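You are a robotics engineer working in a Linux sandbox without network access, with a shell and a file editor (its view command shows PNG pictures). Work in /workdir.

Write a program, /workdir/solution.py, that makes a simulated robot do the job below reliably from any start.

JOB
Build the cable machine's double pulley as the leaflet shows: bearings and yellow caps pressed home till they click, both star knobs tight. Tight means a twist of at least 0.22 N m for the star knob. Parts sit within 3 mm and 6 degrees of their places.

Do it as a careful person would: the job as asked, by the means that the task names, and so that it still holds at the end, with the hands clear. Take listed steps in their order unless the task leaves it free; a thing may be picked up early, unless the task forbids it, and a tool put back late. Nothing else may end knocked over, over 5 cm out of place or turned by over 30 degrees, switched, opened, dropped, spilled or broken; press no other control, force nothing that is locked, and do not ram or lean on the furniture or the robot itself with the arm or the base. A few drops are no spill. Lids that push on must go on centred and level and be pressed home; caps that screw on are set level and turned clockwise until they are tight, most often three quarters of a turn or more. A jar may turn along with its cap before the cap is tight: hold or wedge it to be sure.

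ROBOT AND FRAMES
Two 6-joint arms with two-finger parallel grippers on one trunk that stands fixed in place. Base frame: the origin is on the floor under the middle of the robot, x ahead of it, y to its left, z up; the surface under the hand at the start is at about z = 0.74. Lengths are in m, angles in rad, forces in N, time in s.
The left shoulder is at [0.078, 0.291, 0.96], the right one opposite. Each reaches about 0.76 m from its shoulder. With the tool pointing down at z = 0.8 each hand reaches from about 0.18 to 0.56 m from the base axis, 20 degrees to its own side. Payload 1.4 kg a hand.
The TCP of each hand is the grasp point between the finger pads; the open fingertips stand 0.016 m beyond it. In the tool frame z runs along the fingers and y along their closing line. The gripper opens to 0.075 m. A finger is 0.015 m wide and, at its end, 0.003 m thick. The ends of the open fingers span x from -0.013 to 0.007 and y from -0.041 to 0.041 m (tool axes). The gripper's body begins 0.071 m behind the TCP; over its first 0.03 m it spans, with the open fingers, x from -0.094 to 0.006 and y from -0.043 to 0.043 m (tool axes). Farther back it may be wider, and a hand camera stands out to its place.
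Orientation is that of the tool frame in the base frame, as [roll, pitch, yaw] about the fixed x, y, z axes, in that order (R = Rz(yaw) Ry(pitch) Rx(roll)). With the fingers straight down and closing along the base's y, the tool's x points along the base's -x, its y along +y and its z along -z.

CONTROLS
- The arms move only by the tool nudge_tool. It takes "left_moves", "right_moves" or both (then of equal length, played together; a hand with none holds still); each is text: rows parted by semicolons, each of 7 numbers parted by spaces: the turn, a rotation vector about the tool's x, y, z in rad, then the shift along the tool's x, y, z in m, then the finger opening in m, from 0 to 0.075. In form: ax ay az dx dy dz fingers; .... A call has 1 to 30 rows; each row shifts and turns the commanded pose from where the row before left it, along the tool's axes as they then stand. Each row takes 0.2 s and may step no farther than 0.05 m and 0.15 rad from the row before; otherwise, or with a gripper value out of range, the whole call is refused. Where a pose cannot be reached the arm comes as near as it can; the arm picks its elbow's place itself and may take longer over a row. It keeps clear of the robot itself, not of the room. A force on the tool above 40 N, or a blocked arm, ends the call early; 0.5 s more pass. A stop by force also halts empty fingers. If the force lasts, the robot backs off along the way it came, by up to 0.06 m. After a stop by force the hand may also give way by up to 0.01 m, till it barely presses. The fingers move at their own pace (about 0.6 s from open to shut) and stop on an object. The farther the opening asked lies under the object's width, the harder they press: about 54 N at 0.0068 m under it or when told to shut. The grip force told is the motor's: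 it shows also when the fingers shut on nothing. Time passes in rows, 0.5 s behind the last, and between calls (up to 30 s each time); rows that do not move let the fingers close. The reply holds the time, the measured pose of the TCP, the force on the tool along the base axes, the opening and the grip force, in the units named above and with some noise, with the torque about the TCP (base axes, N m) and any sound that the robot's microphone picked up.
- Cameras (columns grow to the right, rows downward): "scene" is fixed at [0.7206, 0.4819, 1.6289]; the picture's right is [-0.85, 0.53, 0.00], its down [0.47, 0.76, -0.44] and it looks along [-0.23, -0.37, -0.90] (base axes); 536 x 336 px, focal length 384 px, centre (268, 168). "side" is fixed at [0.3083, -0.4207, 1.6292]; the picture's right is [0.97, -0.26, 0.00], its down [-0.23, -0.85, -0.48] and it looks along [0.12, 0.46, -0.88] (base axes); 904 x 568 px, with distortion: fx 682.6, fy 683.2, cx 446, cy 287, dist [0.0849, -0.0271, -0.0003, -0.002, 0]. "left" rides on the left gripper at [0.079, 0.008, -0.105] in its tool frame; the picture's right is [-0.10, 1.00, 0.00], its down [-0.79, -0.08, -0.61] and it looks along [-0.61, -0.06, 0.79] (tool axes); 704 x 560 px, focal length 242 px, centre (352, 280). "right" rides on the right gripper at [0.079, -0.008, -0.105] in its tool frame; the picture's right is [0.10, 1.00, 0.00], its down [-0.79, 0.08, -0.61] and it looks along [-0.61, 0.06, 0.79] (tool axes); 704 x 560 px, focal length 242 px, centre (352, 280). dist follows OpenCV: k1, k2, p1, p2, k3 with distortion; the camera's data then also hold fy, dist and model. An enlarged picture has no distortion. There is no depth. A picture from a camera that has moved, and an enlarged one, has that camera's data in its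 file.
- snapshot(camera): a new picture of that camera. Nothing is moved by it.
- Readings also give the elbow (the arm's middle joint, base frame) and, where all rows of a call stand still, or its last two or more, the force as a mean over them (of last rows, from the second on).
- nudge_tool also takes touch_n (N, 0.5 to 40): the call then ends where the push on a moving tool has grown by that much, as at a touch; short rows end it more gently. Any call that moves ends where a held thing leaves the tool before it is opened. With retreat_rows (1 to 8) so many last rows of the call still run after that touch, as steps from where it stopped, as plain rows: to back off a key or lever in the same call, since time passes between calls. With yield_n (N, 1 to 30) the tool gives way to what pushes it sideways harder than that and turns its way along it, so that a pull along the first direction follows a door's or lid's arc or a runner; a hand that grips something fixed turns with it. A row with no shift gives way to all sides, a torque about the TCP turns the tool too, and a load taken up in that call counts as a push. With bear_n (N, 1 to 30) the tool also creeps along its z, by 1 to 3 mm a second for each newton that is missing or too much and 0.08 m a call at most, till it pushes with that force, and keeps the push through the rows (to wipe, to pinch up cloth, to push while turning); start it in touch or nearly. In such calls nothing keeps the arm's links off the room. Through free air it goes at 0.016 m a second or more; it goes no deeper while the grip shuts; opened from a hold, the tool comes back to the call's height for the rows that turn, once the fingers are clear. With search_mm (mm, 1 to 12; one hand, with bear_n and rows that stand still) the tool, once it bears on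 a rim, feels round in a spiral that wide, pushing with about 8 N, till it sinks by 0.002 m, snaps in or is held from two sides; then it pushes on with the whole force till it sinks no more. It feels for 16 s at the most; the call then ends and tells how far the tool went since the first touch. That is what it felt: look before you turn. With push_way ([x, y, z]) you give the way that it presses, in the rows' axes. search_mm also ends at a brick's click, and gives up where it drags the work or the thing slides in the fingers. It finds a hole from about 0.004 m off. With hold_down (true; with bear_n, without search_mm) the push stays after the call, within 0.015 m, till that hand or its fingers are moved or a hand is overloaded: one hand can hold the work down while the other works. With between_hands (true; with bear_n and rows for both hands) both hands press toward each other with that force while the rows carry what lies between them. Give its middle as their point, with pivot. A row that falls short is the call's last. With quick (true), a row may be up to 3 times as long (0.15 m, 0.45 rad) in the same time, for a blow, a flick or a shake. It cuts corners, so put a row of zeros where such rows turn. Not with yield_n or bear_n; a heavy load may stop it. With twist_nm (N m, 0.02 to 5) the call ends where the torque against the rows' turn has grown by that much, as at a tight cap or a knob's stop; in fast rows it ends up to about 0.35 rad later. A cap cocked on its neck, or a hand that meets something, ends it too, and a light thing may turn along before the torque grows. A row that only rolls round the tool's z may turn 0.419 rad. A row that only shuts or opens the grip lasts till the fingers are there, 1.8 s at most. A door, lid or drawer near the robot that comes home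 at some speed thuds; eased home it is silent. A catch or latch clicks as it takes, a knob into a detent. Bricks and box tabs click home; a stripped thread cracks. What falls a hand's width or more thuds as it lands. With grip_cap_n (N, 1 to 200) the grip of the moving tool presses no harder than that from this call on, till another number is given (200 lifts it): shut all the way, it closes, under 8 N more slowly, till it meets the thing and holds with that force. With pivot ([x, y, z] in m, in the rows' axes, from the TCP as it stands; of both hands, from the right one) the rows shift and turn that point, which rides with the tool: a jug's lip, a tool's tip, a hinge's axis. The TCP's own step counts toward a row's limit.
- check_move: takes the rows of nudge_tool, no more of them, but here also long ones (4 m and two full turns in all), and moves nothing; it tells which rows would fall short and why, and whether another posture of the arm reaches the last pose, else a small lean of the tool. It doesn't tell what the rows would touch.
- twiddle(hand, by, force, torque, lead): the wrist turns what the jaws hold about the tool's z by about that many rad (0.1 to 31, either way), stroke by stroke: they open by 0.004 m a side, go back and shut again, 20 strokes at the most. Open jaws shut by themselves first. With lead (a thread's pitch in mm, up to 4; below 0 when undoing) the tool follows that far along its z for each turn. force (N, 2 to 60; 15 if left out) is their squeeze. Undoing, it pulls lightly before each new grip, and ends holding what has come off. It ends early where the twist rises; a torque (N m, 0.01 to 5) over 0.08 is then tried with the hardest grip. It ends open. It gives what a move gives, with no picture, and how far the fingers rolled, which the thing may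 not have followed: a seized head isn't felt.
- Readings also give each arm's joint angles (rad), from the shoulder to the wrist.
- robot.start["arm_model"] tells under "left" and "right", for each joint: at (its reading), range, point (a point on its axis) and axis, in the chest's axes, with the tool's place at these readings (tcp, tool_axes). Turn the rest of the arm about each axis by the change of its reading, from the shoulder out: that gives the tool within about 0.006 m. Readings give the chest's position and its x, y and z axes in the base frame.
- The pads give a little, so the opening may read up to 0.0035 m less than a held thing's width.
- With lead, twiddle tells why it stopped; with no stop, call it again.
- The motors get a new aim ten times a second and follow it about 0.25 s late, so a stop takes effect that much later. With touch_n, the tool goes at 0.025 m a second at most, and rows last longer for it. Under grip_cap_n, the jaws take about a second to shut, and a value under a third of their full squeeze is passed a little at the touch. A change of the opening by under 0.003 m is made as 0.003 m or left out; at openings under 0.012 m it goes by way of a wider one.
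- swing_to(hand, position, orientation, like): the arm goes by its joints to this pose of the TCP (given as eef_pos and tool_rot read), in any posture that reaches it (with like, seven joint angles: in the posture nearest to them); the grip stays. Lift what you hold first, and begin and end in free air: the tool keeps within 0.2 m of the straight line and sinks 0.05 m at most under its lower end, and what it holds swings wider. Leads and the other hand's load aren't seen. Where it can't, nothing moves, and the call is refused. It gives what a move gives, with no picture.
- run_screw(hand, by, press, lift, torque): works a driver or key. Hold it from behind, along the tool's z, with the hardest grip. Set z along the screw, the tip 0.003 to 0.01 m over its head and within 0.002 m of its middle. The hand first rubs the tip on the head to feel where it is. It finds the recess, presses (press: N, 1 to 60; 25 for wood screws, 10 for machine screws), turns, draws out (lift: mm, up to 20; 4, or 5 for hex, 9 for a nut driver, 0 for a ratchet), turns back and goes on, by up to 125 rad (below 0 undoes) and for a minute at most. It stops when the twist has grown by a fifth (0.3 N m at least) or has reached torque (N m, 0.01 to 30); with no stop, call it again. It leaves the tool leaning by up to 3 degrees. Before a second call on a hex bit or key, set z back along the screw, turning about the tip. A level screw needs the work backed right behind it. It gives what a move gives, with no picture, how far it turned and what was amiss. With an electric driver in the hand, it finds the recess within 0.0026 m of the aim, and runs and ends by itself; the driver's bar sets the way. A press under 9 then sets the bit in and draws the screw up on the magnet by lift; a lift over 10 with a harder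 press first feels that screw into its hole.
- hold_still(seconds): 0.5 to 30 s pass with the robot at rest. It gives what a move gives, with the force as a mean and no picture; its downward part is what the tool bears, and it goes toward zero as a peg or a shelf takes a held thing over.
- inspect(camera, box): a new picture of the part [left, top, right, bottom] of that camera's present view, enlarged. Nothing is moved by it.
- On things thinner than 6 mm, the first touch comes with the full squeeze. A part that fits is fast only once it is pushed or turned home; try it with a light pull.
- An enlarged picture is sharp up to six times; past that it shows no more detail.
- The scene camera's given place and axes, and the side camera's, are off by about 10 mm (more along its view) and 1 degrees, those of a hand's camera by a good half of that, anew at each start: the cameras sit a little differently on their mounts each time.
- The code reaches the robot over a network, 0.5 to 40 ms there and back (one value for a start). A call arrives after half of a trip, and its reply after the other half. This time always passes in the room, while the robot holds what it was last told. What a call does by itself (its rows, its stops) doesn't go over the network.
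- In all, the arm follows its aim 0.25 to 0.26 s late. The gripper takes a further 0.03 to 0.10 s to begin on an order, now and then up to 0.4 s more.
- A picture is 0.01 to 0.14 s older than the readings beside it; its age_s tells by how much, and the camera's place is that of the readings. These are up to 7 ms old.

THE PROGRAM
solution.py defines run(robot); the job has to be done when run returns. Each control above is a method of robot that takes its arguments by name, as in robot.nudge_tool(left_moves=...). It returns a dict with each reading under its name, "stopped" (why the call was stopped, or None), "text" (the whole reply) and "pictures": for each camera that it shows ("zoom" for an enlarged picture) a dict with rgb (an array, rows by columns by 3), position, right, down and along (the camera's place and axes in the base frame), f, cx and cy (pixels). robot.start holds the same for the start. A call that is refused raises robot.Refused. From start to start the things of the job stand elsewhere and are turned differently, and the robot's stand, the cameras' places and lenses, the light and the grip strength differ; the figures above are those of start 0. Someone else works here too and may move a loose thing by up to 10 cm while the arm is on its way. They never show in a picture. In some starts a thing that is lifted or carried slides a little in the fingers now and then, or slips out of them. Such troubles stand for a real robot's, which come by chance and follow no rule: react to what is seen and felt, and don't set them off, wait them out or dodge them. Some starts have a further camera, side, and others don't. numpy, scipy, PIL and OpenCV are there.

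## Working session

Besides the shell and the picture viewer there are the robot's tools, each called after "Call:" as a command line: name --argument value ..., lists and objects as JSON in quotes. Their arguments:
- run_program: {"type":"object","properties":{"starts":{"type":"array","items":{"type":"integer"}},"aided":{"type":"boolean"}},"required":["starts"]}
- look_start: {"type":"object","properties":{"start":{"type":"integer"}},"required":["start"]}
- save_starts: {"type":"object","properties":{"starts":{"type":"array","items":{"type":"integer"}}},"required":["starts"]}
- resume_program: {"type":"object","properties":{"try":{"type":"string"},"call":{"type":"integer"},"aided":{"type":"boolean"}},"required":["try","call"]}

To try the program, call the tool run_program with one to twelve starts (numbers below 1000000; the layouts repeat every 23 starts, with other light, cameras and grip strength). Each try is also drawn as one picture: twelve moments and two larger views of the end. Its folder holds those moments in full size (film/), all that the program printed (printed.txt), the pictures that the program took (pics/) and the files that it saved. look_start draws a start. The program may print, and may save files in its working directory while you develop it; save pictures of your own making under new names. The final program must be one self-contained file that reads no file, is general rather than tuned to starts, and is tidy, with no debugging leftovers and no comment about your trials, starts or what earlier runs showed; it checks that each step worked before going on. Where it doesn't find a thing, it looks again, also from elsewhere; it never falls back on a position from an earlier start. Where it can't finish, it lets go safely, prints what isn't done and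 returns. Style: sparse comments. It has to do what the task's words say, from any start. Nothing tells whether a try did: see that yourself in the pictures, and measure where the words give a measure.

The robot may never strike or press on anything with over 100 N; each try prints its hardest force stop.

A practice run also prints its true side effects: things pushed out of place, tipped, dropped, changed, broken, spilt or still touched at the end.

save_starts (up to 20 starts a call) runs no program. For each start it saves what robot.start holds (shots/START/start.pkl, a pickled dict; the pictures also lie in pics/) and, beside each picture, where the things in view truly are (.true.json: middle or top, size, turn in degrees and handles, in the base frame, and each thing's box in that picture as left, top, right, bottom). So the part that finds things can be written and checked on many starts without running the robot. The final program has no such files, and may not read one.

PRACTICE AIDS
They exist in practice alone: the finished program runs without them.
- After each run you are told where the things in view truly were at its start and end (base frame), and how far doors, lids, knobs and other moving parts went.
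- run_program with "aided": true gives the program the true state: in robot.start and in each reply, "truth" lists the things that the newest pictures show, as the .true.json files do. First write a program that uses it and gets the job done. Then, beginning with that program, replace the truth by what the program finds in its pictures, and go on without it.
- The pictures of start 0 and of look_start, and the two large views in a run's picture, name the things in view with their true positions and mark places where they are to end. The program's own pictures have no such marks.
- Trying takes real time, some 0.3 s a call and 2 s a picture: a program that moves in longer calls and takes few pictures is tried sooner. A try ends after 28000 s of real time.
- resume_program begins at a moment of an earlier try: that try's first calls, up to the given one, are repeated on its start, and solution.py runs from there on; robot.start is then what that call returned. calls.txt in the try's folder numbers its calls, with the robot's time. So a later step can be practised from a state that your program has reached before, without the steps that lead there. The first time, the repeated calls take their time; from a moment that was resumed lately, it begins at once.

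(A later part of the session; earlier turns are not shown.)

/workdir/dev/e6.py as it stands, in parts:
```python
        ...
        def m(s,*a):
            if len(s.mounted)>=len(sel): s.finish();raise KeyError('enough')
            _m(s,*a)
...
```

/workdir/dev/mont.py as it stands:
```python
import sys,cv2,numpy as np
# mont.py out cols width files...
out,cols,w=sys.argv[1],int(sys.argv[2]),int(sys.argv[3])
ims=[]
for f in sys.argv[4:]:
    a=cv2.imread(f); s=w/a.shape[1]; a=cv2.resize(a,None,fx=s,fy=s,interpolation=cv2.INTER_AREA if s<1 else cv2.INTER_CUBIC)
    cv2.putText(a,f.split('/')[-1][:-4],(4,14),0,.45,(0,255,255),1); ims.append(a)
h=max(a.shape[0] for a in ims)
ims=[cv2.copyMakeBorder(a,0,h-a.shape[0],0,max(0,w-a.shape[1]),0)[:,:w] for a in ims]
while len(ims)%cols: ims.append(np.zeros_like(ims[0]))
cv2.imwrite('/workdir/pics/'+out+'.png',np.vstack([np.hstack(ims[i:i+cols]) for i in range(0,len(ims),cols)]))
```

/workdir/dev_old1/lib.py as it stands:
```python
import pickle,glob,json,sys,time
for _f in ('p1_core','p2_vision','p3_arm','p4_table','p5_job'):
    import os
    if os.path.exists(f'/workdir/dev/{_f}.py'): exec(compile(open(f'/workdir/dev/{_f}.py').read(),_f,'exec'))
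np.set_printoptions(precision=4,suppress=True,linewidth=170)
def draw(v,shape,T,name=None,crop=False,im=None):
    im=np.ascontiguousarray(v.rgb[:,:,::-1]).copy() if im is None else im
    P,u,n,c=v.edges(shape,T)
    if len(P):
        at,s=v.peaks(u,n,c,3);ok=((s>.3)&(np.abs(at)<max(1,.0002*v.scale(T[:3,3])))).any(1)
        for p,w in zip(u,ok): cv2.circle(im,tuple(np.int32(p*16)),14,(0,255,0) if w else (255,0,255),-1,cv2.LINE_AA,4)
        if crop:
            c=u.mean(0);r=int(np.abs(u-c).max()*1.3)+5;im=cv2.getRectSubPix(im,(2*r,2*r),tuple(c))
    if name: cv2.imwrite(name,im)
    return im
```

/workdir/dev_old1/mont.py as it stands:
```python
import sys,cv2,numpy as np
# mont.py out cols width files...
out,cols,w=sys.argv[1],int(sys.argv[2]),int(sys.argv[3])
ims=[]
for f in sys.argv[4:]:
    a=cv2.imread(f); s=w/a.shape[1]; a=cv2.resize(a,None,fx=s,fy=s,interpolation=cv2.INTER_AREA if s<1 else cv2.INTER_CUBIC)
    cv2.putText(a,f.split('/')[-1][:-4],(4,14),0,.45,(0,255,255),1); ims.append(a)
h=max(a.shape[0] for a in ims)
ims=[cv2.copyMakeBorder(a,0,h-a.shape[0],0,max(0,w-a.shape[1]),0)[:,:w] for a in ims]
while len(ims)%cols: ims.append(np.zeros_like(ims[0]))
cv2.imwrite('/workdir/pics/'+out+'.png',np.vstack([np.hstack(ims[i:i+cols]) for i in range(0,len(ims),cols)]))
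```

Call:
run_program --starts '[0,1,5,6,9,11,25,26,27,30,31,33]'

```text
start 0: the program ran to its end; ended at 2186 s after 1276 calls; force stops 0; side effects: none; picture: runs/020_start0/film.png
truly, at the start (base frame, m): axle plate middle [0.417, 0.072, 0.77], turned 5.0 degrees; axle spacer middle [0.66, 0.389, 0.744], turned 80.0 degrees; axle spacer middle [0.537, 0.415, 0.744], turned -82.0 degrees; cable sheave middle [0.378, 0.289, 0.749], turned 163.0 degrees; axle spacer middle [0.385, 0.161, 0.744], turned 104.0 degrees; axle spacer middle [0.57, 0.069, 0.744], turned 14.0 degrees; cable sheave middle [0.51, 0.176, 0.749], turned 15.0 degrees; guard sleeve middle [0.303, -0.021, 0.757], turned 18.0 degrees; guard sleeve middle [0.469, -0.016, 0.757], turned -133.0 degrees; guard sleeve middle [0.537, -0.251, 0.757], turned -175.0 degrees; cover plate middle [0.655, 0.116, 0.756], turned -94.0 degrees; ball bearing middle [0.623, 0.253, 0.744], turned -138.0 degrees; star knob middle [0.571, -0.136, 0.752], turned 52.0 degrees; ball bearing middle [0.565, 0.328, 0.744], turned 137.0 degrees; star knob middle [0.406, -0.257, 0.752], turned 115.0 degrees; post cap middle [0.614, -0.258, 0.747], turned -130.0 degrees
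truly, at the end (base frame, m): axle plate middle [0.363, -0.008, 0.77], turned -80.0 degrees; axle spacer middle [0.37, -0.049, 0.775], turned -5.0 degrees; axle spacer middle [0.37, -0.049, 0.749], turned -180.0 degrees; cable sheave middle [0.37, -0.048, 0.762], turned 83.0 degrees; axle spacer middle [0.355, 0.032, 0.749], turned 70.0 degrees; axle spacer middle [0.355, 0.032, 0.775], turned -38.0 degrees; cable sheave middle [0.355, 0.032, 0.762], turned -50.0 degrees; guard sleeve middle [0.363, -0.008, 0.762], turned -4.0 degrees; guard sleeve middle [0.348, 0.072, 0.762], turned -166.0 degrees; guard sleeve middle [0.376, -0.088, 0.762], turned -82.0 degrees; cover plate middle [0.363, -0.009, 0.782], turned -80.0 degrees; ball bearing middle [0.37, -0.048, 0.766], turned 139.0 degrees; star knob middle [0.355, 0.032, 0.796], turned 88.0 degrees; ball bearing middle [0.355, 0.032, 0.766], turned 55.0 degrees; star knob middle [0.37, -0.049, 0.796], turned -171.0 degrees; post cap middle [0.363, -0.008, 0.792], turned -29.0 degrees
The double pulley is built.

start 1: the program ran to its end; ended at 2568 s after 1576 calls; force stops 0; side effects: none; picture: runs/020_start1/film.png
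truly, at the start (base frame, m): axle plate middle [0.305, 0.154, 0.77], turned 178.0 degrees; axle spacer middle [0.563, 0.169, 0.744], turned -130.0 degrees; axle spacer middle [0.496, 0.255, 0.744], turned 34.0 degrees; cable sheave middle [0.506, 0.431, 0.749], turned -72.0 degrees; axle spacer middle [0.355, 0.387, 0.744], turned 74.0 degrees; axle spacer middle [0.529, 0.318, 0.744], turned 135.0 degrees; cable sheave middle [0.509, 0.574, 0.749], turned -6.0 degrees; guard sleeve middle [0.631, -0.084, 0.757], turned -28.0 degrees; guard sleeve middle [0.544, 0.031, 0.757], turned 89.0 degrees; guard sleeve middle [0.361, -0.01, 0.757], turned -132.0 degrees; cover plate middle [0.66, 0.109, 0.756], turned -89.0 degrees; ball bearing middle [0.48, 0.099, 0.744], turned 116.0 degrees; star knob middle [0.536, -0.292, 0.752], turned -17.0 degrees; ball bearing middle [0.571, 0.236, 0.744], turned 155.0 degrees; star knob middle [0.523, -0.052, 0.752], turned -84.0 degrees; post cap middle [0.565, -0.141, 0.747], turned -1.0 degrees
truly, at the end (base frame, m): axle plate middle [0.3, 0.085, 0.77], turned -104.0 degrees; axle spacer middle [0.29, 0.045, 0.749], turned 142.0 degrees; axle spacer middle [0.29, 0.046, 0.775], turned -69.0 degrees; cable sheave middle [0.311, 0.125, 0.762], turned 163.0 degrees; axle spacer middle [0.31, 0.125, 0.749], turned -49.0 degrees; axle spacer middle [0.311, 0.125, 0.775], turned 29.0 degrees; cable sheave middle [0.29, 0.046, 0.762], turned -139.0 degrees; guard sleeve middle [0.32, 0.163, 0.762], turned 22.0 degrees; guard sleeve middle [0.3, 0.085, 0.762], turned -4.0 degrees; guard sleeve middle [0.281, 0.006, 0.762], turned -108.0 degrees; cover plate middle [0.3, 0.085, 0.782], turned 76.0 degrees; ball bearing middle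 [0.311, 0.125, 0.766], turned 146.0 degrees; star knob middle [0.29, 0.045, 0.796], turned 56.0 degrees; ball bearing middle [0.29, 0.046, 0.766], turned 37.0 degrees; star knob middle [0.31, 0.125, 0.796], turned -60.0 degrees; post cap middle [0.281, 0.006, 0.792], turned 61.0 degrees
The double pulley is built.

start 5: the program ran to its end; ended at 2080 s after 1264 calls; force stops 0; side effects: none; picture: runs/020_start5/film.png
truly, at the start (base frame, m): axle plate middle [0.337, 0.344, 0.77], turned -134.0 degrees; axle spacer middle [0.536, 0.272, 0.744], turned 87.0 degrees; axle spacer middle [0.242, 0.698, 0.744], turned 122.0 degrees; cable sheave middle [0.204, 0.56, 0.749], turned 171.0 degrees; axle spacer middle [0.42, 0.728, 0.744], turned 137.0 degrees; axle spacer middle [0.128, 0.68, 0.744], turned 179.0 degrees; cable sheave middle [0.426, 0.587, 0.749], turned -44.0 degrees; guard sleeve middle [0.459, 0.063, 0.757], turned 177.0 degrees; guard sleeve middle [0.623, 0.313, 0.757], turned 155.0 degrees; guard sleeve middle [0.654, 0.291, 0.757], turned 110.0 degrees; cover plate middle [0.514, 0.459, 0.756], turned -42.0 degrees; ball bearing middle [0.481, 0.292, 0.744], turned -171.0 degrees; star knob middle [0.343, 0.117, 0.752], turned -109.0 degrees; ball bearing middle [0.217, 0.335, 0.744], turned 96.0 degrees; star knob middle [0.5, 0.364, 0.752], turned -29.0 degrees; post cap middle [0.584, 0.157, 0.747], turned -90.0 degrees
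truly, at the end (base frame, m): axle plate middle [0.418, 0.35, 0.77], turned -107.0 degrees; axle spacer middle [0.43, 0.39, 0.749], turned 158.0 degrees; axle spacer middle [0.405, 0.311, 0.775], turned 133.0 degrees; cable sheave middle [0.43, 0.389, 0.762], turned -147.0 degrees; axle spacer middle [0.43, 0.39, 0.775], turned -136.0 degrees; axle spacer middle [0.405, 0.312, 0.749], turned 177.0 degrees; cable sheave middle [0.405, 0.311, 0.762], turned -17.0 degrees; guard sleeve middle [0.393, 0.274, 0.762], turned -88.0 degrees; guard sleeve middle [0.442, 0.428, 0.762], turned -130.0 degrees; guard sleeve middle [0.417, 0.35, 0.762], turned -171.0 degrees; cover plate middle [0.417, 0.351, 0.782], turned 73.0 degrees; ball bearing middle [0.405, 0.311, 0.766], turned -98.0 degrees; star knob middle [0.43, 0.39, 0.796], turned -63.0 degrees; ball bearing middle [0.43, 0.389, 0.766], turned 174.0 degrees; star knob middle [0.405, 0.311, 0.796], turned 48.0 degrees; post cap middle [0.393, 0.273, 0.792], turned -1.0 degrees
The double pulley is built.

start 6: the program ran to its end; ended at 2375 s after 1486 calls; force stops 0; side effects: none; picture: runs/020_start6/film.png
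truly, at the start (base frame, m): axle plate middle [0.442, 0.066, 0.77], turned 165.0 degrees; axle spacer middle [0.542, 0.253, 0.744], turned -9.0 degrees; axle spacer middle [0.453, 0.234, 0.744], turned -53.0 degrees; cable sheave middle [0.635, 0.346, 0.749], turned 7.0 degrees; axle spacer middle [0.601, 0.1, 0.744], turned 30.0 degrees; axle spacer middle [0.424, 0.297, 0.744], turned 73.0 degrees; cable sheave middle [0.539, 0.434, 0.749], turned -153.0 degrees; guard sleeve middle [0.52, -0.242, 0.757], turned 171.0 degrees; guard sleeve middle [0.42, -0.303, 0.757], turned 168.0 degrees; guard sleeve middle [0.673, -0.189, 0.757], turned -46.0 degrees; cover plate middle [0.663, 0.175, 0.756], turned -91.0 degrees; ball bearing middle [0.38, 0.323, 0.744], turned -93.0 degrees; star knob middle [0.289, -0.012, 0.752], turned -175.0 degrees; ball bearing middle [0.573, 0.162, 0.744], turned 150.0 degrees; star knob middle [0.664, -0.072, 0.752], turned 10.0 degrees; post cap middle [0.381, -0.078, 0.747], turned 99.0 degrees
truly, at the end (base frame, m): axle plate middle [0.345, 0.051, 0.77], turned 105.0 degrees; axle spacer middle [0.335, 0.09, 0.749], turned -87.0 degrees; axle spacer middle [0.334, 0.09, 0.775], turned -129.0 degrees; cable sheave middle [0.355, 0.011, 0.762], turned -92.0 degrees; axle spacer middle [0.355, 0.011, 0.775], turned -30.0 degrees; axle spacer middle [0.356, 0.011, 0.749], turned -2.0 degrees; cable sheave middle [0.335, 0.091, 0.762], turned 131.0 degrees; guard sleeve middle [0.345, 0.05, 0.762], turned -93.0 degrees; guard sleeve middle [0.324, 0.128, 0.762], turned -93.0 degrees; guard sleeve middle [0.365, -0.028, 0.762], turned 62.0 degrees; cover plate middle [0.344, 0.051, 0.782], turned 105.0 degrees; ball bearing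 middle [0.355, 0.011, 0.766], turned 178.0 degrees; star knob middle [0.334, 0.09, 0.796], turned 166.0 degrees; ball bearing middle [0.335, 0.091, 0.766], turned 90.0 degrees; star knob middle [0.355, 0.011, 0.796], turned 59.0 degrees; post cap middle [0.365, -0.028, 0.792], turned 175.0 degrees
The double pulley is built.

start 9: the program ran to its end; ended at 2159 s after 1282 calls; force stops 0; side effects: none; picture: runs/020_start9/film.png
truly, at the start (base frame, m): axle plate middle [0.343, 0.125, 0.77], turned 110.0 degrees; axle spacer middle [0.462, 0.281, 0.744], turned 46.0 degrees; axle spacer middle [0.363, 0.475, 0.744], turned 114.0 degrees; cable sheave middle [0.494, 0.553, 0.749], turned -16.0 degrees; axle spacer middle [0.397, 0.346, 0.744], turned -28.0 degrees; axle spacer middle [0.436, 0.157, 0.744], turned -127.0 degrees; cable sheave middle [0.538, 0.412, 0.749], turned -77.0 degrees; guard sleeve middle [0.657, -0.253, 0.757], turned -72.0 degrees; guard sleeve middle [0.517, 0.127, 0.757], turned 77.0 degrees; guard sleeve middle [0.485, -0.085, 0.757], turned -150.0 degrees; cover plate middle [0.633, 0.24, 0.756], turned -88.0 degrees; ball bearing middle [0.633, 0.407, 0.744], turned -13.0 degrees; star knob middle [0.616, -0.108, 0.752], turned -35.0 degrees; ball bearing middle [0.529, 0.171, 0.744], turned 86.0 degrees; star knob middle [0.454, 0.037, 0.752], turned -49.0 degrees; post cap middle [0.636, 0.084, 0.747], turned 58.0 degrees
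truly, at the end (base frame, m): axle plate middle [0.307, -0.003, 0.77], turned 75.0 degrees; axle spacer middle [0.297, -0.042, 0.749], turned -59.0 degrees; axle spacer middle [0.297, -0.042, 0.775], turned -5.0 degrees; cable sheave middle [0.317, 0.037, 0.762], turned -144.0 degrees; axle spacer middle [0.318, 0.037, 0.749], turned -148.0 degrees; axle spacer middle [0.317, 0.037, 0.775], turned 145.0 degrees; cable sheave middle [0.297, -0.042, 0.762], turned 167.0 degrees; guard sleeve middle [0.286, -0.082, 0.762], turned 17.0 degrees; guard sleeve middle [0.307, -0.003, 0.762], turned -10.0 degrees; guard sleeve middle [0.327, 0.075, 0.762], turned -104.0 degrees; cover plate middle [0.307, -0.003, 0.782], turned 76.0 degrees; ball bearing middle [0.297, -0.042, 0.766], turned -133.0 degrees; star knob middle [0.297, -0.043, 0.796], turned 28.0 degrees; ball bearing middle [0.317, 0.037, 0.766], turned -67.0 degrees; star knob middle [0.317, 0.037, 0.796], turned -49.0 degrees; post cap middle [0.287, -0.081, 0.792], turned -31.0 degrees
The double pulley is built.

start 11: the program ran to its end; ended at 2588 s after 1596 calls; force stops 0; side effects: none; picture: runs/020_start11/film.png
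truly, at the start (base frame, m): axle plate middle [0.498, -0.031, 0.77], turned -87.0 degrees; axle spacer middle [0.406, 0.113, 0.744], turned 8.0 degrees; axle spacer middle [0.417, 0.052, 0.744], turned -109.0 degrees; cable sheave middle [0.631, 0.166, 0.749], turned 53.0 degrees; axle spacer middle [0.661, 0.038, 0.744], turned 163.0 degrees; axle spacer middle [0.348, -0.072, 0.744], turned -123.0 degrees; cable sheave middle [0.446, 0.314, 0.749], turned 38.0 degrees; guard sleeve middle [0.435, -0.478, 0.757], turned -66.0 degrees; guard sleeve middle [0.653, -0.056, 0.757], turned -173.0 degrees; guard sleeve middle [0.426, -0.196, 0.757], turned 176.0 degrees; cover plate middle [0.582, -0.034, 0.756], turned -95.0 degrees; ball bearing middle [0.535, 0.255, 0.744], turned 36.0 degrees; star knob middle [0.541, -0.273, 0.752], turned 135.0 degrees; ball bearing middle [0.426, -0.063, 0.744], turned -32.0 degrees; star knob middle [0.455, -0.334, 0.752], turned -92.0 degrees; post cap middle [0.616, -0.225, 0.747], turned 65.0 degrees
truly, at the end (base frame, m): axle plate middle [0.28, -0.004, 0.77], turned -105.0 degrees; axle spacer middle [0.29, 0.036, 0.775], turned 25.0 degrees; axle spacer middle [0.291, 0.036, 0.749], turned -77.0 degrees; cable sheave middle [0.269, -0.043, 0.762], turned -34.0 degrees; axle spacer middle [0.269, -0.043, 0.775], turned 134.0 degrees; axle spacer middle [0.269, -0.043, 0.749], turned -77.0 degrees; cable sheave middle [0.29, 0.036, 0.762], turned -66.0 degrees; guard sleeve middle [0.279, -0.004, 0.762], turned 40.0 degrees; guard sleeve middle [0.259, -0.082, 0.762], turned -129.0 degrees; guard sleeve middle [0.3, 0.074, 0.762], turned -135.0 degrees; cover plate middle [0.28, -0.003, 0.782], turned -105.0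 degrees; ball bearing middle [0.269, -0.043, 0.766], turned -69.0 degrees; star knob middle [0.269, -0.043, 0.796], turned -135.0 degrees; ball bearing middle [0.29, 0.036, 0.766], turned 13.0 degrees; star knob middle [0.29, 0.036, 0.796], turned -35.0 degrees; post cap middle [0.259, -0.082, 0.792], turned 121.0 degrees
The double pulley is built.

start 25: the program ran to its end; ended at 2412 s after 1428 calls; force stops 0; side effects: none; picture: runs/020_start25/film.png
truly, at the start (base frame, m): axle plate middle [0.486, 0.064, 0.77], turned -86.0 degrees; axle spacer middle [0.567, 0.224, 0.744], turned -60.0 degrees; axle spacer middle [0.364, 0.057, 0.744], turned 26.0 degrees; cable sheave middle [0.562, 0.31, 0.749], turned 54.0 degrees; axle spacer middle [0.276, 0.228, 0.744], turned 98.0 degrees; axle spacer middle [0.49, 0.188, 0.744], turned 20.0 degrees; cable sheave middle [0.54, 0.462, 0.749], turned -61.0 degrees; guard sleeve middle [0.573, -0.106, 0.757], turned -168.0 degrees; guard sleeve middle [0.381, -0.185, 0.757], turned 97.0 degrees; guard sleeve middle [0.622, -0.207, 0.757], turned 51.0 degrees; cover plate middle [0.646, 0.083, 0.756], turned -92.0 degrees; ball bearing middle [0.379, 0.139, 0.744], turned 17.0 degrees; star knob middle [0.349, -0.009, 0.752], turned -15.0 degrees; ball bearing middle [0.648, 0.268, 0.744], turned 4.0 degrees; star knob middle [0.645, -0.274, 0.752], turned -174.0 degrees; post cap middle [0.671, -0.151, 0.747], turned -162.0 degrees
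truly, at the end (base frame, m): axle plate middle [0.288, 0.029, 0.77], turned -103.0 degrees; axle spacer middle [0.278, -0.012, 0.775], turned -148.0 degrees; axle spacer middle [0.297, 0.069, 0.749], turned 43.0 degrees; cable sheave middle [0.297, 0.069, 0.762], turned -50.0 degrees; axle spacer middle [0.297, 0.069, 0.775], turned 99.0 degrees; axle spacer middle [0.278, -0.012, 0.749], turned -70.0 degrees; cable sheave middle [0.278, -0.012, 0.762], turned -180.0 degrees; guard sleeve middle [0.287, 0.028, 0.762], turned -116.0 degrees; guard sleeve middle [0.306, 0.107, 0.762], turned 152.0 degrees; guard sleeve middle [0.269, -0.05, 0.762], turned 110.0 degrees; cover plate middle [0.287, 0.028, 0.782], turned 77.0 degrees; ball bearing middle [0.297, 0.069, 0.766], turned 33.0 degrees; star knob middle [0.297, 0.068, 0.796], turned -117.0 degrees; ball bearing middle [0.278, -0.012, 0.766], turned -100.0 degrees; star knob middle [0.278, -0.011, 0.796], turned -75.0 degrees; post cap middle [0.269, -0.05, 0.792], turned -101.0 degrees
The double pulley is built.

start 26: the program ran to its end; ended at 2218 s after 1293 calls; force stops 0; side effects: none; picture: runs/020_start26/film.png
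truly, at the start (base frame, m): axle plate middle [0.377, 0.177, 0.77], turned 62.0 degrees; axle spacer middle [0.44, 0.053, 0.744], turned 150.0 degrees; axle spacer middle [0.428, 0.324, 0.744], turned -22.0 degrees; cable sheave middle [0.505, 0.33, 0.749], turned -175.0 degrees; axle spacer middle [0.532, 0.152, 0.744], turned -145.0 degrees; axle spacer middle [0.668, 0.288, 0.744], turned 179.0 degrees; cable sheave middle [0.694, 0.452, 0.749], turned 73.0 degrees; guard sleeve middle [0.392, 0.037, 0.757], turned -28.0 degrees; guard sleeve middle [0.666, -0.251, 0.757], turned -94.0 degrees; guard sleeve middle [0.628, -0.077, 0.757], turned -123.0 degrees; cover plate middle [0.621, 0.089, 0.756], turned -91.0 degrees; ball bearing middle [0.506, 0.26, 0.744], turned -72.0 degrees; star knob middle [0.404, -0.211, 0.752], turned 88.0 degrees; ball bearing middle [0.525, 0.5, 0.744], turned 103.0 degrees; star knob middle [0.529, 0.085, 0.752], turned 43.0 degrees; post cap middle [0.571, -0.178, 0.747], turned 42.0 degrees
truly, at the end (base frame, m): axle plate middle [0.308, 0.002, 0.77], turned 74.0 degrees; axle spacer middle [0.297, -0.038, 0.749], turned 179.0 degrees; axle spacer middle [0.296, -0.038, 0.775], turned -127.0 degrees; cable sheave middle [0.296, -0.037, 0.762], turned 81.0 degrees; axle spacer middle [0.319, 0.041, 0.749], turned 123.0 degrees; axle spacer middle [0.319, 0.041, 0.775], turned 60.0 degrees; cable sheave middle [0.319, 0.042, 0.762], turned -50.0 degrees; guard sleeve middle [0.286, -0.076, 0.762], turned -92.0 degrees; guard sleeve middle [0.33, 0.08, 0.762], turned -33.0 degrees; guard sleeve middle [0.308, 0.002, 0.762], turned -97.0 degrees; cover plate middle [0.307, 0.002, 0.782], turned 74.0 degrees; ball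 bearing middle [0.296, -0.037, 0.766], turned 178.0 degrees; star knob middle [0.297, -0.037, 0.796], turned 158.0 degrees; ball bearing middle [0.319, 0.042, 0.766], turned -2.0 degrees; star knob middle [0.319, 0.042, 0.796], turned -48.0 degrees; post cap middle [0.308, 0.002, 0.792], turned 104.0 degrees
The double pulley is built.

start 27: the program ran to its end; ended at 1863 s after 1178 calls; force stops 0; side effects: none; picture: runs/020_start27/film.png
truly, at the start (base frame, m): axle plate middle [0.512, 0.108, 0.77], turned -86.0 degrees; axle spacer middle [0.677, 0.177, 0.744], turned -179.0 degrees; axle spacer middle [0.599, 0.189, 0.744], turned 139.0 degrees; cable sheave middle [0.354, 0.441, 0.749], turned 157.0 degrees; axle spacer middle [0.419, 0.322, 0.744], turned 64.0 degrees; axle spacer middle [0.368, 0.206, 0.744], turned -145.0 degrees; cable sheave middle [0.613, 0.269, 0.749], turned -61.0 degrees; guard sleeve middle [0.469, 0.248, 0.757], turned 134.0 degrees; guard sleeve middle [0.555, -0.249, 0.757], turned -76.0 degrees; guard sleeve middle [0.721, -0.076, 0.757], turned 123.0 degrees; cover plate middle [0.598, 0.058, 0.756], turned -88.0 degrees; ball bearing middle [0.577, 0.378, 0.744], turned -101.0 degrees; star knob middle [0.605, -0.085, 0.752], turned -26.0 degrees; ball bearing middle [0.651, 0.42, 0.744], turned -49.0 degrees; star knob middle [0.416, 0.129, 0.752], turned 144.0 degrees; post cap middle [0.474, -0.239, 0.747], turned 153.0 degrees
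truly, at the end (base frame, m): axle plate middle [0.303, -0.024, 0.77], turned -75.0 degrees; axle spacer middle [0.314, -0.064, 0.775], turned 123.0 degrees; axle spacer middle [0.314, -0.065, 0.749], turned 80.0 degrees; cable sheave middle [0.313, -0.064, 0.762], turned 25.0 degrees; axle spacer middle [0.292, 0.015, 0.775], turned -15.0 degrees; axle spacer middle [0.292, 0.015, 0.749], turned 155.0 degrees; cable sheave middle [0.292, 0.015, 0.762], turned -140.0 degrees; guard sleeve middle [0.281, 0.053, 0.762], turned 71.0 degrees; guard sleeve middle [0.303, -0.025, 0.762], turned 31.0 degrees; guard sleeve middle [0.324, -0.103, 0.762], turned -166.0 degrees; cover plate middle [0.304, -0.025, 0.782], turned -75.0 degrees; ball bearing middle [0.292, 0.015, 0.766], turned 166.0 degrees; star knob middle [0.292, 0.015, 0.796], turned 58.0 degrees; ball bearing middle [0.313, -0.064, 0.766], turned -137.0 degrees; star knob middle [0.357, 0.032, 0.753], turned 133.0 degrees; post cap middle [0.474, -0.239, 0.747], turned 153.0 degrees
Not mounted: 1 x star knob, 3 x cap

start 30: the program ran to its end; ended at 2195 s after 1299 calls; force stops 0; side effects: none; picture: runs/020_start30/film.png
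truly, at the start (base frame, m): axle plate middle [0.559, 0.056, 0.77], turned -93.0 degrees; axle spacer middle [0.669, 0.283, 0.744], turned -79.0 degrees; axle spacer middle [0.461, 0.188, 0.744], turned -139.0 degrees; cable sheave middle [0.445, 0.286, 0.749], turned 146.0 degrees; axle spacer middle [0.388, 0.044, 0.744], turned 172.0 degrees; axle spacer middle [0.564, 0.207, 0.744], turned 150.0 degrees; cable sheave middle [0.748, 0.315, 0.749], turned 112.0 degrees; guard sleeve middle [0.499, -0.049, 0.757], turned -74.0 degrees; guard sleeve middle [0.515, -0.327, 0.757], turned -159.0 degrees; guard sleeve middle [0.657, -0.326, 0.757], turned 35.0 degrees; cover plate middle [0.682, 0.149, 0.756], turned -92.0 degrees; ball bearing middle [0.567, 0.487, 0.744], turned 119.0 degrees; star knob middle [0.48, 0.076, 0.752], turned 100.0 degrees; ball bearing middle [0.505, 0.41, 0.744], turned -130.0 degrees; star knob middle [0.471, -0.214, 0.752], turned -86.0 degrees; post cap middle [0.476, -0.263, 0.747], turned 8.0 degrees
truly, at the end (base frame, m): axle plate middle [0.317, 0.001, 0.77], turned -92.0 degrees; axle spacer middle [0.317, 0.042, 0.775], turned -169.0 degrees; axle spacer middle [0.316, -0.04, 0.749], turned 144.0 degrees; cable sheave middle [0.315, -0.04, 0.762], turned 52.0 degrees; axle spacer middle [0.318, 0.042, 0.749], turned 111.0 degrees; axle spacer middle [0.315, -0.04, 0.775], turned 73.0 degrees; cable sheave middle [0.317, 0.042, 0.762], turned 18.0 degrees; guard sleeve middle [0.315, -0.079, 0.762], turned -136.0 degrees; guard sleeve middle [0.316, 0.001, 0.762], turned -74.0 degrees; guard sleeve middle [0.319, 0.083, 0.762], turned 107.0 degrees; cover plate middle [0.317, 0.001, 0.782], turned 89.0 degrees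; ball bearing middle [0.317, 0.042, 0.766], turned 0.0 degrees; star knob middle [0.318, 0.042, 0.796], turned 69.0 degrees; ball bearing middle [0.315, -0.04, 0.766], turned 123.0 degrees; star knob middle [0.315, -0.04, 0.796], turned 3.0 degrees; post cap middle [0.319, 0.082, 0.792], turned 93.0 degrees
The double pulley is built.

start 31: the program ran to its end; ended at 1152 s after 767 calls; force stops 0; side effects: none; picture: runs/020_start31/film.png
truly, at the start (base frame, m): axle plate middle [0.419, 0.024, 0.77], turned -8.0 degrees; axle spacer middle [0.67, 0.101, 0.744], turned 64.0 degrees; axle spacer middle [0.447, -0.133, 0.744], turned 18.0 degrees; cable sheave middle [0.596, 0.258, 0.749], turned -137.0 degrees; axle spacer middle [0.256, 0.233, 0.744], turned 96.0 degrees; axle spacer middle [0.467, 0.099, 0.744], turned -174.0 degrees; cable sheave middle [0.485, 0.191, 0.749], turned -77.0 degrees; guard sleeve middle [0.622, -0.26, 0.757], turned 143.0 degrees; guard sleeve middle [0.526, -0.409, 0.757], turned -18.0 degrees; guard sleeve middle [0.61, 0.156, 0.757], turned -56.0 degrees; cover plate middle [0.623, -0.03, 0.756], turned -90.0 degrees; ball bearing middle [0.558, -0.051, 0.744], turned -13.0 degrees; star knob middle [0.452, -0.214, 0.752], turned 158.0 degrees; ball bearing middle [0.533, 0.411, 0.744], turned -122.0 degrees; star knob middle [0.393, -0.291, 0.752], turned 38.0 degrees; post cap middle [0.538, -0.213, 0.747], turned 165.0 degrees
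truly, at the end (base frame, m): axle plate middle [0.436, -0.35, 0.77], turned 14.0 degrees; axle spacer middle [0.477, -0.341, 0.775], turned 19.0 degrees; axle spacer middle [0.397, -0.36, 0.749], turned 2.0 degrees; cable sheave middle [0.476, -0.341, 0.762], turned 150.0 degrees; axle spacer middle [0.397, -0.36, 0.775], turned 22.0 degrees; axle spacer middle [0.477, -0.34, 0.749], turned 179.0 degrees; cable sheave middle [0.397, -0.36, 0.762], turned -122.0 degrees; guard sleeve middle [0.436, -0.35, 0.762], turned 151.0 degrees; guard sleeve middle [0.357, -0.369, 0.762], turned 8.0 degrees; guard sleeve middle [0.609, 0.158, 0.757], turned -56.0 degrees; cover plate middle [0.623, -0.03, 0.756], turned -90.0 degrees; ball bearing middle [0.397, -0.36, 0.766], turned -15.0 degrees; star knob middle [0.452, -0.214, 0.752], turned 158.0 degrees; ball bearing middle [0.476, -0.341, 0.766], turned 163.0 degrees; star knob middle [0.393, -0.291, 0.752], turned 38.0 degrees; post cap middle [0.538, -0.213, 0.747], turned 165.0 degrees
The hands are not parked: the right arm does not reach
Not mounted: 1 x sleeve, 1 x cover plate, 2 x star knob, 3 x cap

start 33: the program ran to its end; ended at 2316 s after 1406 calls; force stops 0; side effects: none; picture: runs/020_start33/film.png
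truly, at the start (base frame, m): axle plate middle [0.539, 0.242, 0.77], turned -98.0 degrees; axle spacer middle [0.579, 0.387, 0.744], turned -141.0 degrees; axle spacer middle [0.446, 0.391, 0.744], turned 169.0 degrees; cable sheave middle [0.48, 0.519, 0.749], turned -33.0 degrees; axle spacer middle [0.401, 0.37, 0.744], turned 139.0 degrees; axle spacer middle [0.701, 0.373, 0.744], turned -47.0 degrees; cable sheave middle [0.611, 0.552, 0.749], turned 72.0 degrees; guard sleeve middle [0.671, -0.185, 0.757], turned 26.0 degrees; guard sleeve middle [0.64, -0.039, 0.757], turned 28.0 degrees; guard sleeve middle [0.466, -0.222, 0.757], turned 143.0 degrees; cover plate middle [0.665, 0.217, 0.756], turned -85.0 degrees; ball bearing middle [0.524, 0.017, 0.744], turned 86.0 degrees; star knob middle [0.463, -0.111, 0.752], turned 165.0 degrees; ball bearing middle [0.355, 0.205, 0.744], turned 144.0 degrees; star knob middle [0.623, 0.025, 0.752], turned 175.0 degrees; post cap middle [0.429, 0.025, 0.747], turned 114.0 degrees
truly, at the end (base frame, m): axle plate middle [0.462, 0.221, 0.77], turned -151.0 degrees; axle spacer middle [0.426, 0.201, 0.775], turned -128.0 degrees; axle spacer middle [0.426, 0.202, 0.749], turned -175.0 degrees; cable sheave middle [0.426, 0.202, 0.762], turned -34.0 degrees; axle spacer middle [0.498, 0.241, 0.749], turned 154.0 degrees; axle spacer middle [0.498, 0.241, 0.775], turned -20.0 degrees; cable sheave middle [0.498, 0.241, 0.762], turned 57.0 degrees; guard sleeve middle [0.532, 0.26, 0.762], turned 120.0 degrees; guard sleeve middle [0.391, 0.182, 0.762], turned 88.0 degrees; guard sleeve middle [0.461, 0.221, 0.762], turned -116.0 degrees; cover plate middle [0.463, 0.221, 0.782], turned -151.0 degrees; ball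 bearing middle [0.426, 0.202, 0.766], turned 145.0 degrees; star knob middle [0.426, 0.201, 0.796], turned -151.0 degrees; ball bearing middle [0.498, 0.241, 0.766], turned -149.0 degrees; star knob middle [0.497, 0.241, 0.796], turned -136.0 degrees; post cap middle [0.391, 0.182, 0.792], turned -169.0 degrees
The double pulley is built.
```

```bash
cd /workdir/runs; for s in 0 1 5 6 9 11 25 26 27 30 31 33; do echo "== $s"; grep "FAILED\|CRASH\|blocked\|   ! [^h]\|thud" 020_start$s/out.txt | cut -c1-200 | head -12; done; cd ../dev; python3 st1.py 020
```

```text
== 0
58/13    ! stopped in row 11 (right hand): the held thing left the tool; the commanded pose is now the measured one
58/13 FAILED stopped in row 11 (right hand): the held thing left the tool; the commanded pose is now the measured one ['set_up', 'carry', 'put_down', 'travel', 'cross', 'lift', 'follow', '_logged', 'p
87/17    ! stopped in row 9 (left hand): the held thing left the tool; the commanded pose is now the measured one
87/17 FAILED stopped in row 9 (left hand): the held thing left the tool; the commanded pose is now the measured one ['set_up', 'carry', 'put_down', 'travel', 'cross', 'lift', 'follow', '_logged', 'pla
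== 1
582/104 blocked [3.0 0.7 -3.1]
631/108 blocked [4.6 -1.5 0.2]
1338/161 FAILED the right arm does not reach ['mount', 'screw', 'twist', 'need']
== 5
453/97 FAILED the sleeve is not where it was ['mount', 'fetch', 'bring', 'carry', 'pick', 'measure', 'see_thing']
== 6
125/26 FAILED the sheave is not seen in the hand ['mount', 'thread', 'see_load']
200/38    ! stopped in row 10 (left hand): the held thing left the tool; the commanded pose is now the measured one
200/38 FAILED stopped in row 10 (left hand): the held thing left the tool; the commanded pose is now the measured one ['mount', 'thread', 'lift', 'follow', '_logged', 'play']
234/42    ! stopped in row 7 (left hand): the held thing left the tool; the commanded pose is now the measured one
234/42 FAILED stopped in row 7 (left hand): the held thing left the tool; the commanded pose is now the measured one ['mount', 'thread', 'lift', 'follow', '_logged', 'play']
== 9
67/16 FAILED the spacer is not where it was ['mount', 'fetch', 'pick', 'measure', 'see_thing']
505/107    ! stopped in row 8 (right hand): the held thing left the tool; the commanded pose is now the measured one
505/107 FAILED stopped in row 8 (right hand): the held thing left the tool; the commanded pose is now the measured one ['mount', 'thread', 'sink', 'follow', '_logged', 'play']
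== 11
322/59 FAILED the bearing is not where it was ['mount', 'fetch', 'pick', 'measure', 'see_thing']
380/67    ! stopped in row 6 (left hand): the held thing left the tool; the commanded pose is now the measured one
380/67 FAILED stopped in row 6 (left hand): the held thing left the tool; the commanded pose is now the measured one ['mount', 'thread', 'lift', 'follow', '_logged', 'play']
721/126    ! stopped in row 8 (left hand): the held thing left the tool; the commanded pose is now the measured one
721/126 FAILED stopped in row 8 (left hand): the held thing left the tool; the commanded pose is now the measured one ['mount', 'fetch', 'bring', 'carry', 'put_down', 'travel', 'cross', 'lift', 'follo
== 25
283/59 FAILED the bearing is not on its post ['mount', 'height_on_post']
1120/156    ! stopped in row 6 (right hand): the held thing left the tool; the commanded pose is now the measured one
1120/156 FAILED stopped in row 6 (right hand): the held thing left the tool; the commanded pose is now the measured one ['mount', 'screw', 'twist', '_logged', 'play']
1169/161 FAILED the axle plate is not seen ['mount', 'screw', 'height_on_post', 'see_mounted', 'see_plate']
== 26
296/61 blocked [-1.1 -0.2 1.3]
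== 27
161/38 FAILED the sheave is not seen in the hand ['mount', 'thread', 'see_load']
613/121    ! heard: thud | stopped in row 6 (left hand): the held thing left the tool; the commanded pose is now the measured one
613/121 FAILED stopped in row 6 (left hand): the held thing left the tool; the commanded pose is now the measured one ['mount', 'thread', 'travel', 'cross', 'follow', '_logged', 'play']
670/132 FAILED the star knob is not where it was ['mount', 'fetch', 'pick', 'measure', 'see_thing']
1019/160 FAILED no star knob can be fetched ['mount', 'fetch']
1039/163 FAILED the star knob is not where it was ['mount', 'fetch', 'pick', 'measure', 'see_thing']
1088/170 FAILED no star knob can be fetched ['mount', 'fetch']
1107/173 FAILED the star knob is not where it was ['mount', 'fetch', 'pick', 'measure', 'see_thing']
1156/180 FAILED no star knob can be fetched ['mount', 'fetch']
1175/183 FAILED the star knob is not where it was ['mount', 'fetch', 'pick', 'measure', 'see_thing']
== 30
592/117 FAILED the star knob is not seen in the hand ['mount', 'thread', 'see_load']
== 31
145/26 FAILED the spacer is not between the fingers ['mount', 'fetch', 'pick', 'grip']
624/103 FAILED the sleeve is not where it was ['mount', 'fetch', 'pick', 'measure', 'see_thing']
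695/115 FAILED the right arm does not reach ['mount', 'fetch', 'bring', 'carry', 'pick', 'straddle', 'poised', 'need']
732/120 FAILED the right arm does not reach ['mount', 'fetch', 'bring', 'carry', 'pick', 'straddle', 'poised', 'need']
767/125    ! right hand out of reach, approached as far as the arm can: row 1 (row 1: the arm is stretched; short by 0.029 m and 0.07 rad)
767/125 FAILED the right arm does not reach ['mount', 'fetch', 'bring', 'carry', 'pick', 'straddle', 'trim', 'pulse', '_logged', 'play']
767/125 FAILED the right arm does not reach ['free_hands', 'lift', 'straight', 'need']
767/125 FAILED the right arm does not reach ['free_hands', 'lift', 'straight', 'need']
767/125 FAILED the right arm does not reach ['free_hands', 'lift', 'straight', 'need']
== 33
567/114 FAILED the left arm does not reach ['mount', 'fetch', 'bring', 'carry', 'pick', 'straddle', 'poised', 'need']
910/150 FAILED the star knob is not where it was ['mount', 'fetch', 'pick', 'measure', 'see_thing']
1320/199 FAILED the left arm does not reach ['mount', 'fetch', 'bring', 'carry', 'pick', 'straddle', 'poised', 'need']
spacer 48 at [-2.95 -0.59  0.08] [1.15 1.78 0.27] l1 [-0.03  0.06  0.27] [0.43 0.12 0.7 ] l2 [ 0.13  0.02 -0.14] [0.3  0.09 0.72] 
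   dip [-0.31  0.03 -2.63] [0.75 0.77 1.45] feels [12 36] blocks [48] first sunk [-0.15 -0.1 ] [0.71 0.66]
sheave 24 at [-2.26 -0.4   1.59] [0.89 1.33 0.34] l1 [ 0.02  0.06 -0.27] [0.48 0.12 0.26] l2 [-0.    0.   -0.05] [0.06 0.03 0.1 ] 
   dip [-0.33  0.15 -2.32] [0.36 0.59 0.8 ] feels [ 3 21] blocks [24] first sunk [-0.05 -0.12] [0.7 0.6]
bearing 24 at [-2.72 -0.81  0.73] [1.16 1.11 0.88] l1 [-0.16  0.    0.31] [0.39 0.12 0.62] l2 [-0.13 -0.01  0.07] [0.48 0.08 0.62] 
   dip [-0.07 -0.05 -1.61] [0.42 0.53 1.15] feels [ 0  1 21  1  0  1] blocks [23  1] first sunk [ 0.32 -0.06] [0.83 0.53]
sleeve 35 at [-2.9   0.11 22.47] [1.5  1.67 2.1 ] l1 [-0.53  0.04  0.52] [0.54 0.22 0.56] l2 [-0.09  0.03  0.16] [0.31 0.08 0.48] 
   dip [ 0.03 -0.03 -2.13] [0.65 0.64 0.77] feels [ 0 33  1  0  0  1] blocks [34  0  1] first sunk [ 0.05 -0.28] [0.68 0.41]
cover plate 11 at [ 2.03 -0.04  0.03] [2.54 0.73 2.58] l1 [-0.37  0.02  0.25] [0.42 0.17 0.25] l2 [ 0.02 -0.01 -0.07] [0.11 0.09 0.18] 
   dip [-0.33 -0.05 -2.73] [0.45 0.7  1.45] feels [3 8] blocks [11] first sunk [ 0.27 -0.1 ] [0.74 0.45]
star knob 21 at [-2.7 -0.  13.1] [1.22 1.84 1.23] l1 [ 0.61 -0.09 -0.96] [0.31 0.16 0.38] l2 [ 0.26 -0.02 -0.51] [0.4  0.07 0.34] 
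   dip [ 0.08 -0.11 -3.16] [0.68 0.83 1.08] feels [ 7 14] blocks [21] first sunk [ 0.03 -0.2 ] [0.68 0.68]
cap 30 at [-2.95 -0.38  2.36] [1.02 1.77 0.63] l1 [-0.08 -0.02  0.12] [0.49 0.11 0.58] l2 [ 0.58 -0.04 -0.8 ] [0.69 0.11 1.  ] 
   dip [-0.03  0.09 -1.85] [0.57 0.41 1.05] feels [ 2 24  4] blocks [30] first sunk [-0.12 -0.13] [0.97 0.51]
```

```bash
cd /workdir/runs; for s in 0 6 9 11 25 27 30; do echo "== $s"; awk '/PICK/{p=$0} / at \[/{a=$0} /grip w/{g=$0} / load /{l=$0} /left the tool|not seen in the hand/ && /FAILED/{print "  " substr(p,1,75) " | " a " | " g; print "       last load: " substr(l,1,90); print "       " substr($0,1,50)}' 020_start$s/out.txt; done; sed -n '/^485\//,/^520\//p' 020_start9/out.txt | tail -12 | cut -c1-130;  grep -B6 -A3 "1120/156    !" 020_start25/out.txt | cut -c1-130
```

```text
== 0
  26/6 PICK axle plate right yaw 5 tilt 20 [410.7 70.8 740.4] | 55/13 at [-3.6 0.3 37.0] | 57/13 grip w 7.4 f 23
       last load: 
       58/13 FAILED stopped in row 11 (right hand): the h
  73/15 PICK axle plate left yaw -8 tilt 20 [417.9 79.2 740.3] | 84/17 at [-4.1 0.8 36.5] | 86/17 grip w 7.6 f 23
       last load: 
       87/17 FAILED stopped in row 9 (left hand): the hel
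== 6
  112/23 PICK sheave left yaw 15 tilt 20 [544.2 427.8 740.0] | 121/25 at [-4.2 -0.0 1.5] | 123/25 grip w 57.3 f 49
       last load: 125/26 load sheave q 0.38 n 50 [-0.6 131.5 4.7 4.8 -0.2 -5.6] w 56.9
       125/26 FAILED the sheave is not seen in the hand [
  180/36 PICK sheave left yaw 0 tilt 27 [641.3 342.1 740.0] | 197/38 at [-1.6 -0.6 1.9] | 199/38 grip w 56.9 f 49
       last load: 164/33 load sheave q 0.80 n 114 [0.4 -0.3 -0.1 0.0 0.0 -0.1] w 56.2
       200/38 FAILED stopped in row 10 (left hand): the h
  214/40 PICK sheave left yaw 0 tilt 27 [640.4 337.7 740.0] | 231/42 at [-2.0 0.5 1.1] | 233/42 grip w 56.2 f 48
       last load: 164/33 load sheave q 0.80 n 114 [0.4 -0.3 -0.1 0.0 0.0 -0.1] w 56.2
       234/42 FAILED stopped in row 7 (left hand): the he
== 9
  459/100 PICK sleeve right yaw 0 tilt 27 [656.7 -251.6 740.0] | 487/102 at [2.3 -0.2 28.5] | 489/102 grip w 14.1 f 30
       last load: 494/105 load sleeve q 0.75 n 82 [-0.7 -0.2 0.3 0.0 0.0 -0.1] w 14.1
       505/107 FAILED stopped in row 8 (right hand): the 
== 11
  367/65 PICK bearing left yaw -15 tilt 20 [500.4 218.8 740.0] | 377/67 at [-3.2 0.1 1.4] | 379/67 grip w 28.8 f 37
       last load: 284/53 load bearing q 0.99 n 126 [4.2 0.9 -1.5 0.5 -0.2 -0.9] w 28.8
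       380/67 FAILED stopped in row 6 (left hand): the he
  695/124 PICK cover plate left yaw -4 tilt 36 [582.2 -22.7 754.0] | 718/126 at [0.6 2.4 2.0] | 720/126 grip w 69.9 f 55
       last load: 672/121 load sleeve q 0.83 n 67 [0.1 -5.5 -0.1 0.4 -0.2 -0.8] w 14.9
       721/126 FAILED stopped in row 8 (left hand): the h
== 25
  881/138 PICK star knob right yaw -23 tilt 27 [651.2 -272.1 740.0] | 1117/156 at [2.9 4.4 18.0] | 1119/156 grip w 37.5 f 49
       last load: 902/143 load star knob q 0.70 n 79 [0.9 2.7 -2.5 0.2 -0.1 -0.3] w 38.0
       1120/156 FAILED stopped in row 6 (right hand): the
== 27
  145/33 PICK sheave left yaw 30 tilt 16 [326.5 438.5 740.0] | 154/35 at [-2.6 -0.3 1.7] | 156/35 grip w 56.2 f 36
       last load: 161/38 load sheave q 0.42 n 61 [-5.6 -17.2 2.0 2.6 0.2 -0.6] w 55.9
       161/38 FAILED the sheave is not seen in the hand [
  600/118 PICK cover plate left yaw -45 tilt 20 [464.9 175.9 740.0] | 608/120 at [-3.1 -0.2 1.0] | 610/120 grip w 55.8 f 56
       last load: 612/121 load cover plate q 0.70 n 140 [-3.5 -1.1 2.3 -0.6 -0.1 0.2] w 55.8
       613/121 FAILED stopped in row 6 (left hand): the h
== 30
  578/112 PICK star knob left yaw -51 tilt 20 [474.9 82.2 740.0] | 585/114 at [-1.5 3.2 11.9] | 587/114 grip w 37.9 f 35
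       last load: 592/117 load star knob q 0.42 n 48 [-1.8 -11.3 -10.0 0.5 0.0 -0.1] w 37.9
       592/117 FAILED the star knob is not seen in the ha
1097/155   twist 0.197 of 0.200: 0.01 [-0.11  0.3   0.1   2.9   2.4   8.  ] [-0.9 1.8 -1.2]
1098/155   twist 0.184 of 0.189: 0.00 [0.05 0.19 0.09 1.8  2.6  9.1 ] [-0.5 2.0 -1.3]
1103/156 plate right q 0.64 n 180 [-0.4 0.6 14.2 -1.9 -1.2 0.2]
1103/156 mounted star knob q 0.71 n 77 [-0.1 0.1 0.7] [0.2 -1.5 1000.0]
1117/156 at [2.9 4.4 18.0]
1119/156 grip w 37.5 f 49
1120/156    ! stopped in row 6 (right hand): the held thing left the tool; the commanded pose is now the measured one
1120/156 FAILED stopped in row 6 (right hand): the held thing left the tool; the commanded pose is now the measured one ['mount', 
1135/157    slab [624.3 694.6] r 0.32 q 0.20 n 67
1135/157    slab [296.3 28.1] r 0.27 q 0.61 n 265
```

```bash
cd /workdir/dev; python3 sh.py 020_start6 2 700 24 25 >/dev/null; cp ../pics/m.png /tmp/a.png; python3 sh.py 020_start27 2 700 36 37; cp ../pics/m.png /tmp/b.png; python3 sh.py 020_start30 2 700 114 116; cp ../pics/m.png /tmp/c.png; python3 -c "
import cv2,numpy as np
cv2.imwrite('/workdir/pics/m.png',cv2.resize(np.vstack([cv2.imread('/tmp/%s.png'%k) for k in 'abc']),None,fx=.8,fy=.8))"
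```

```text
(no output)
```

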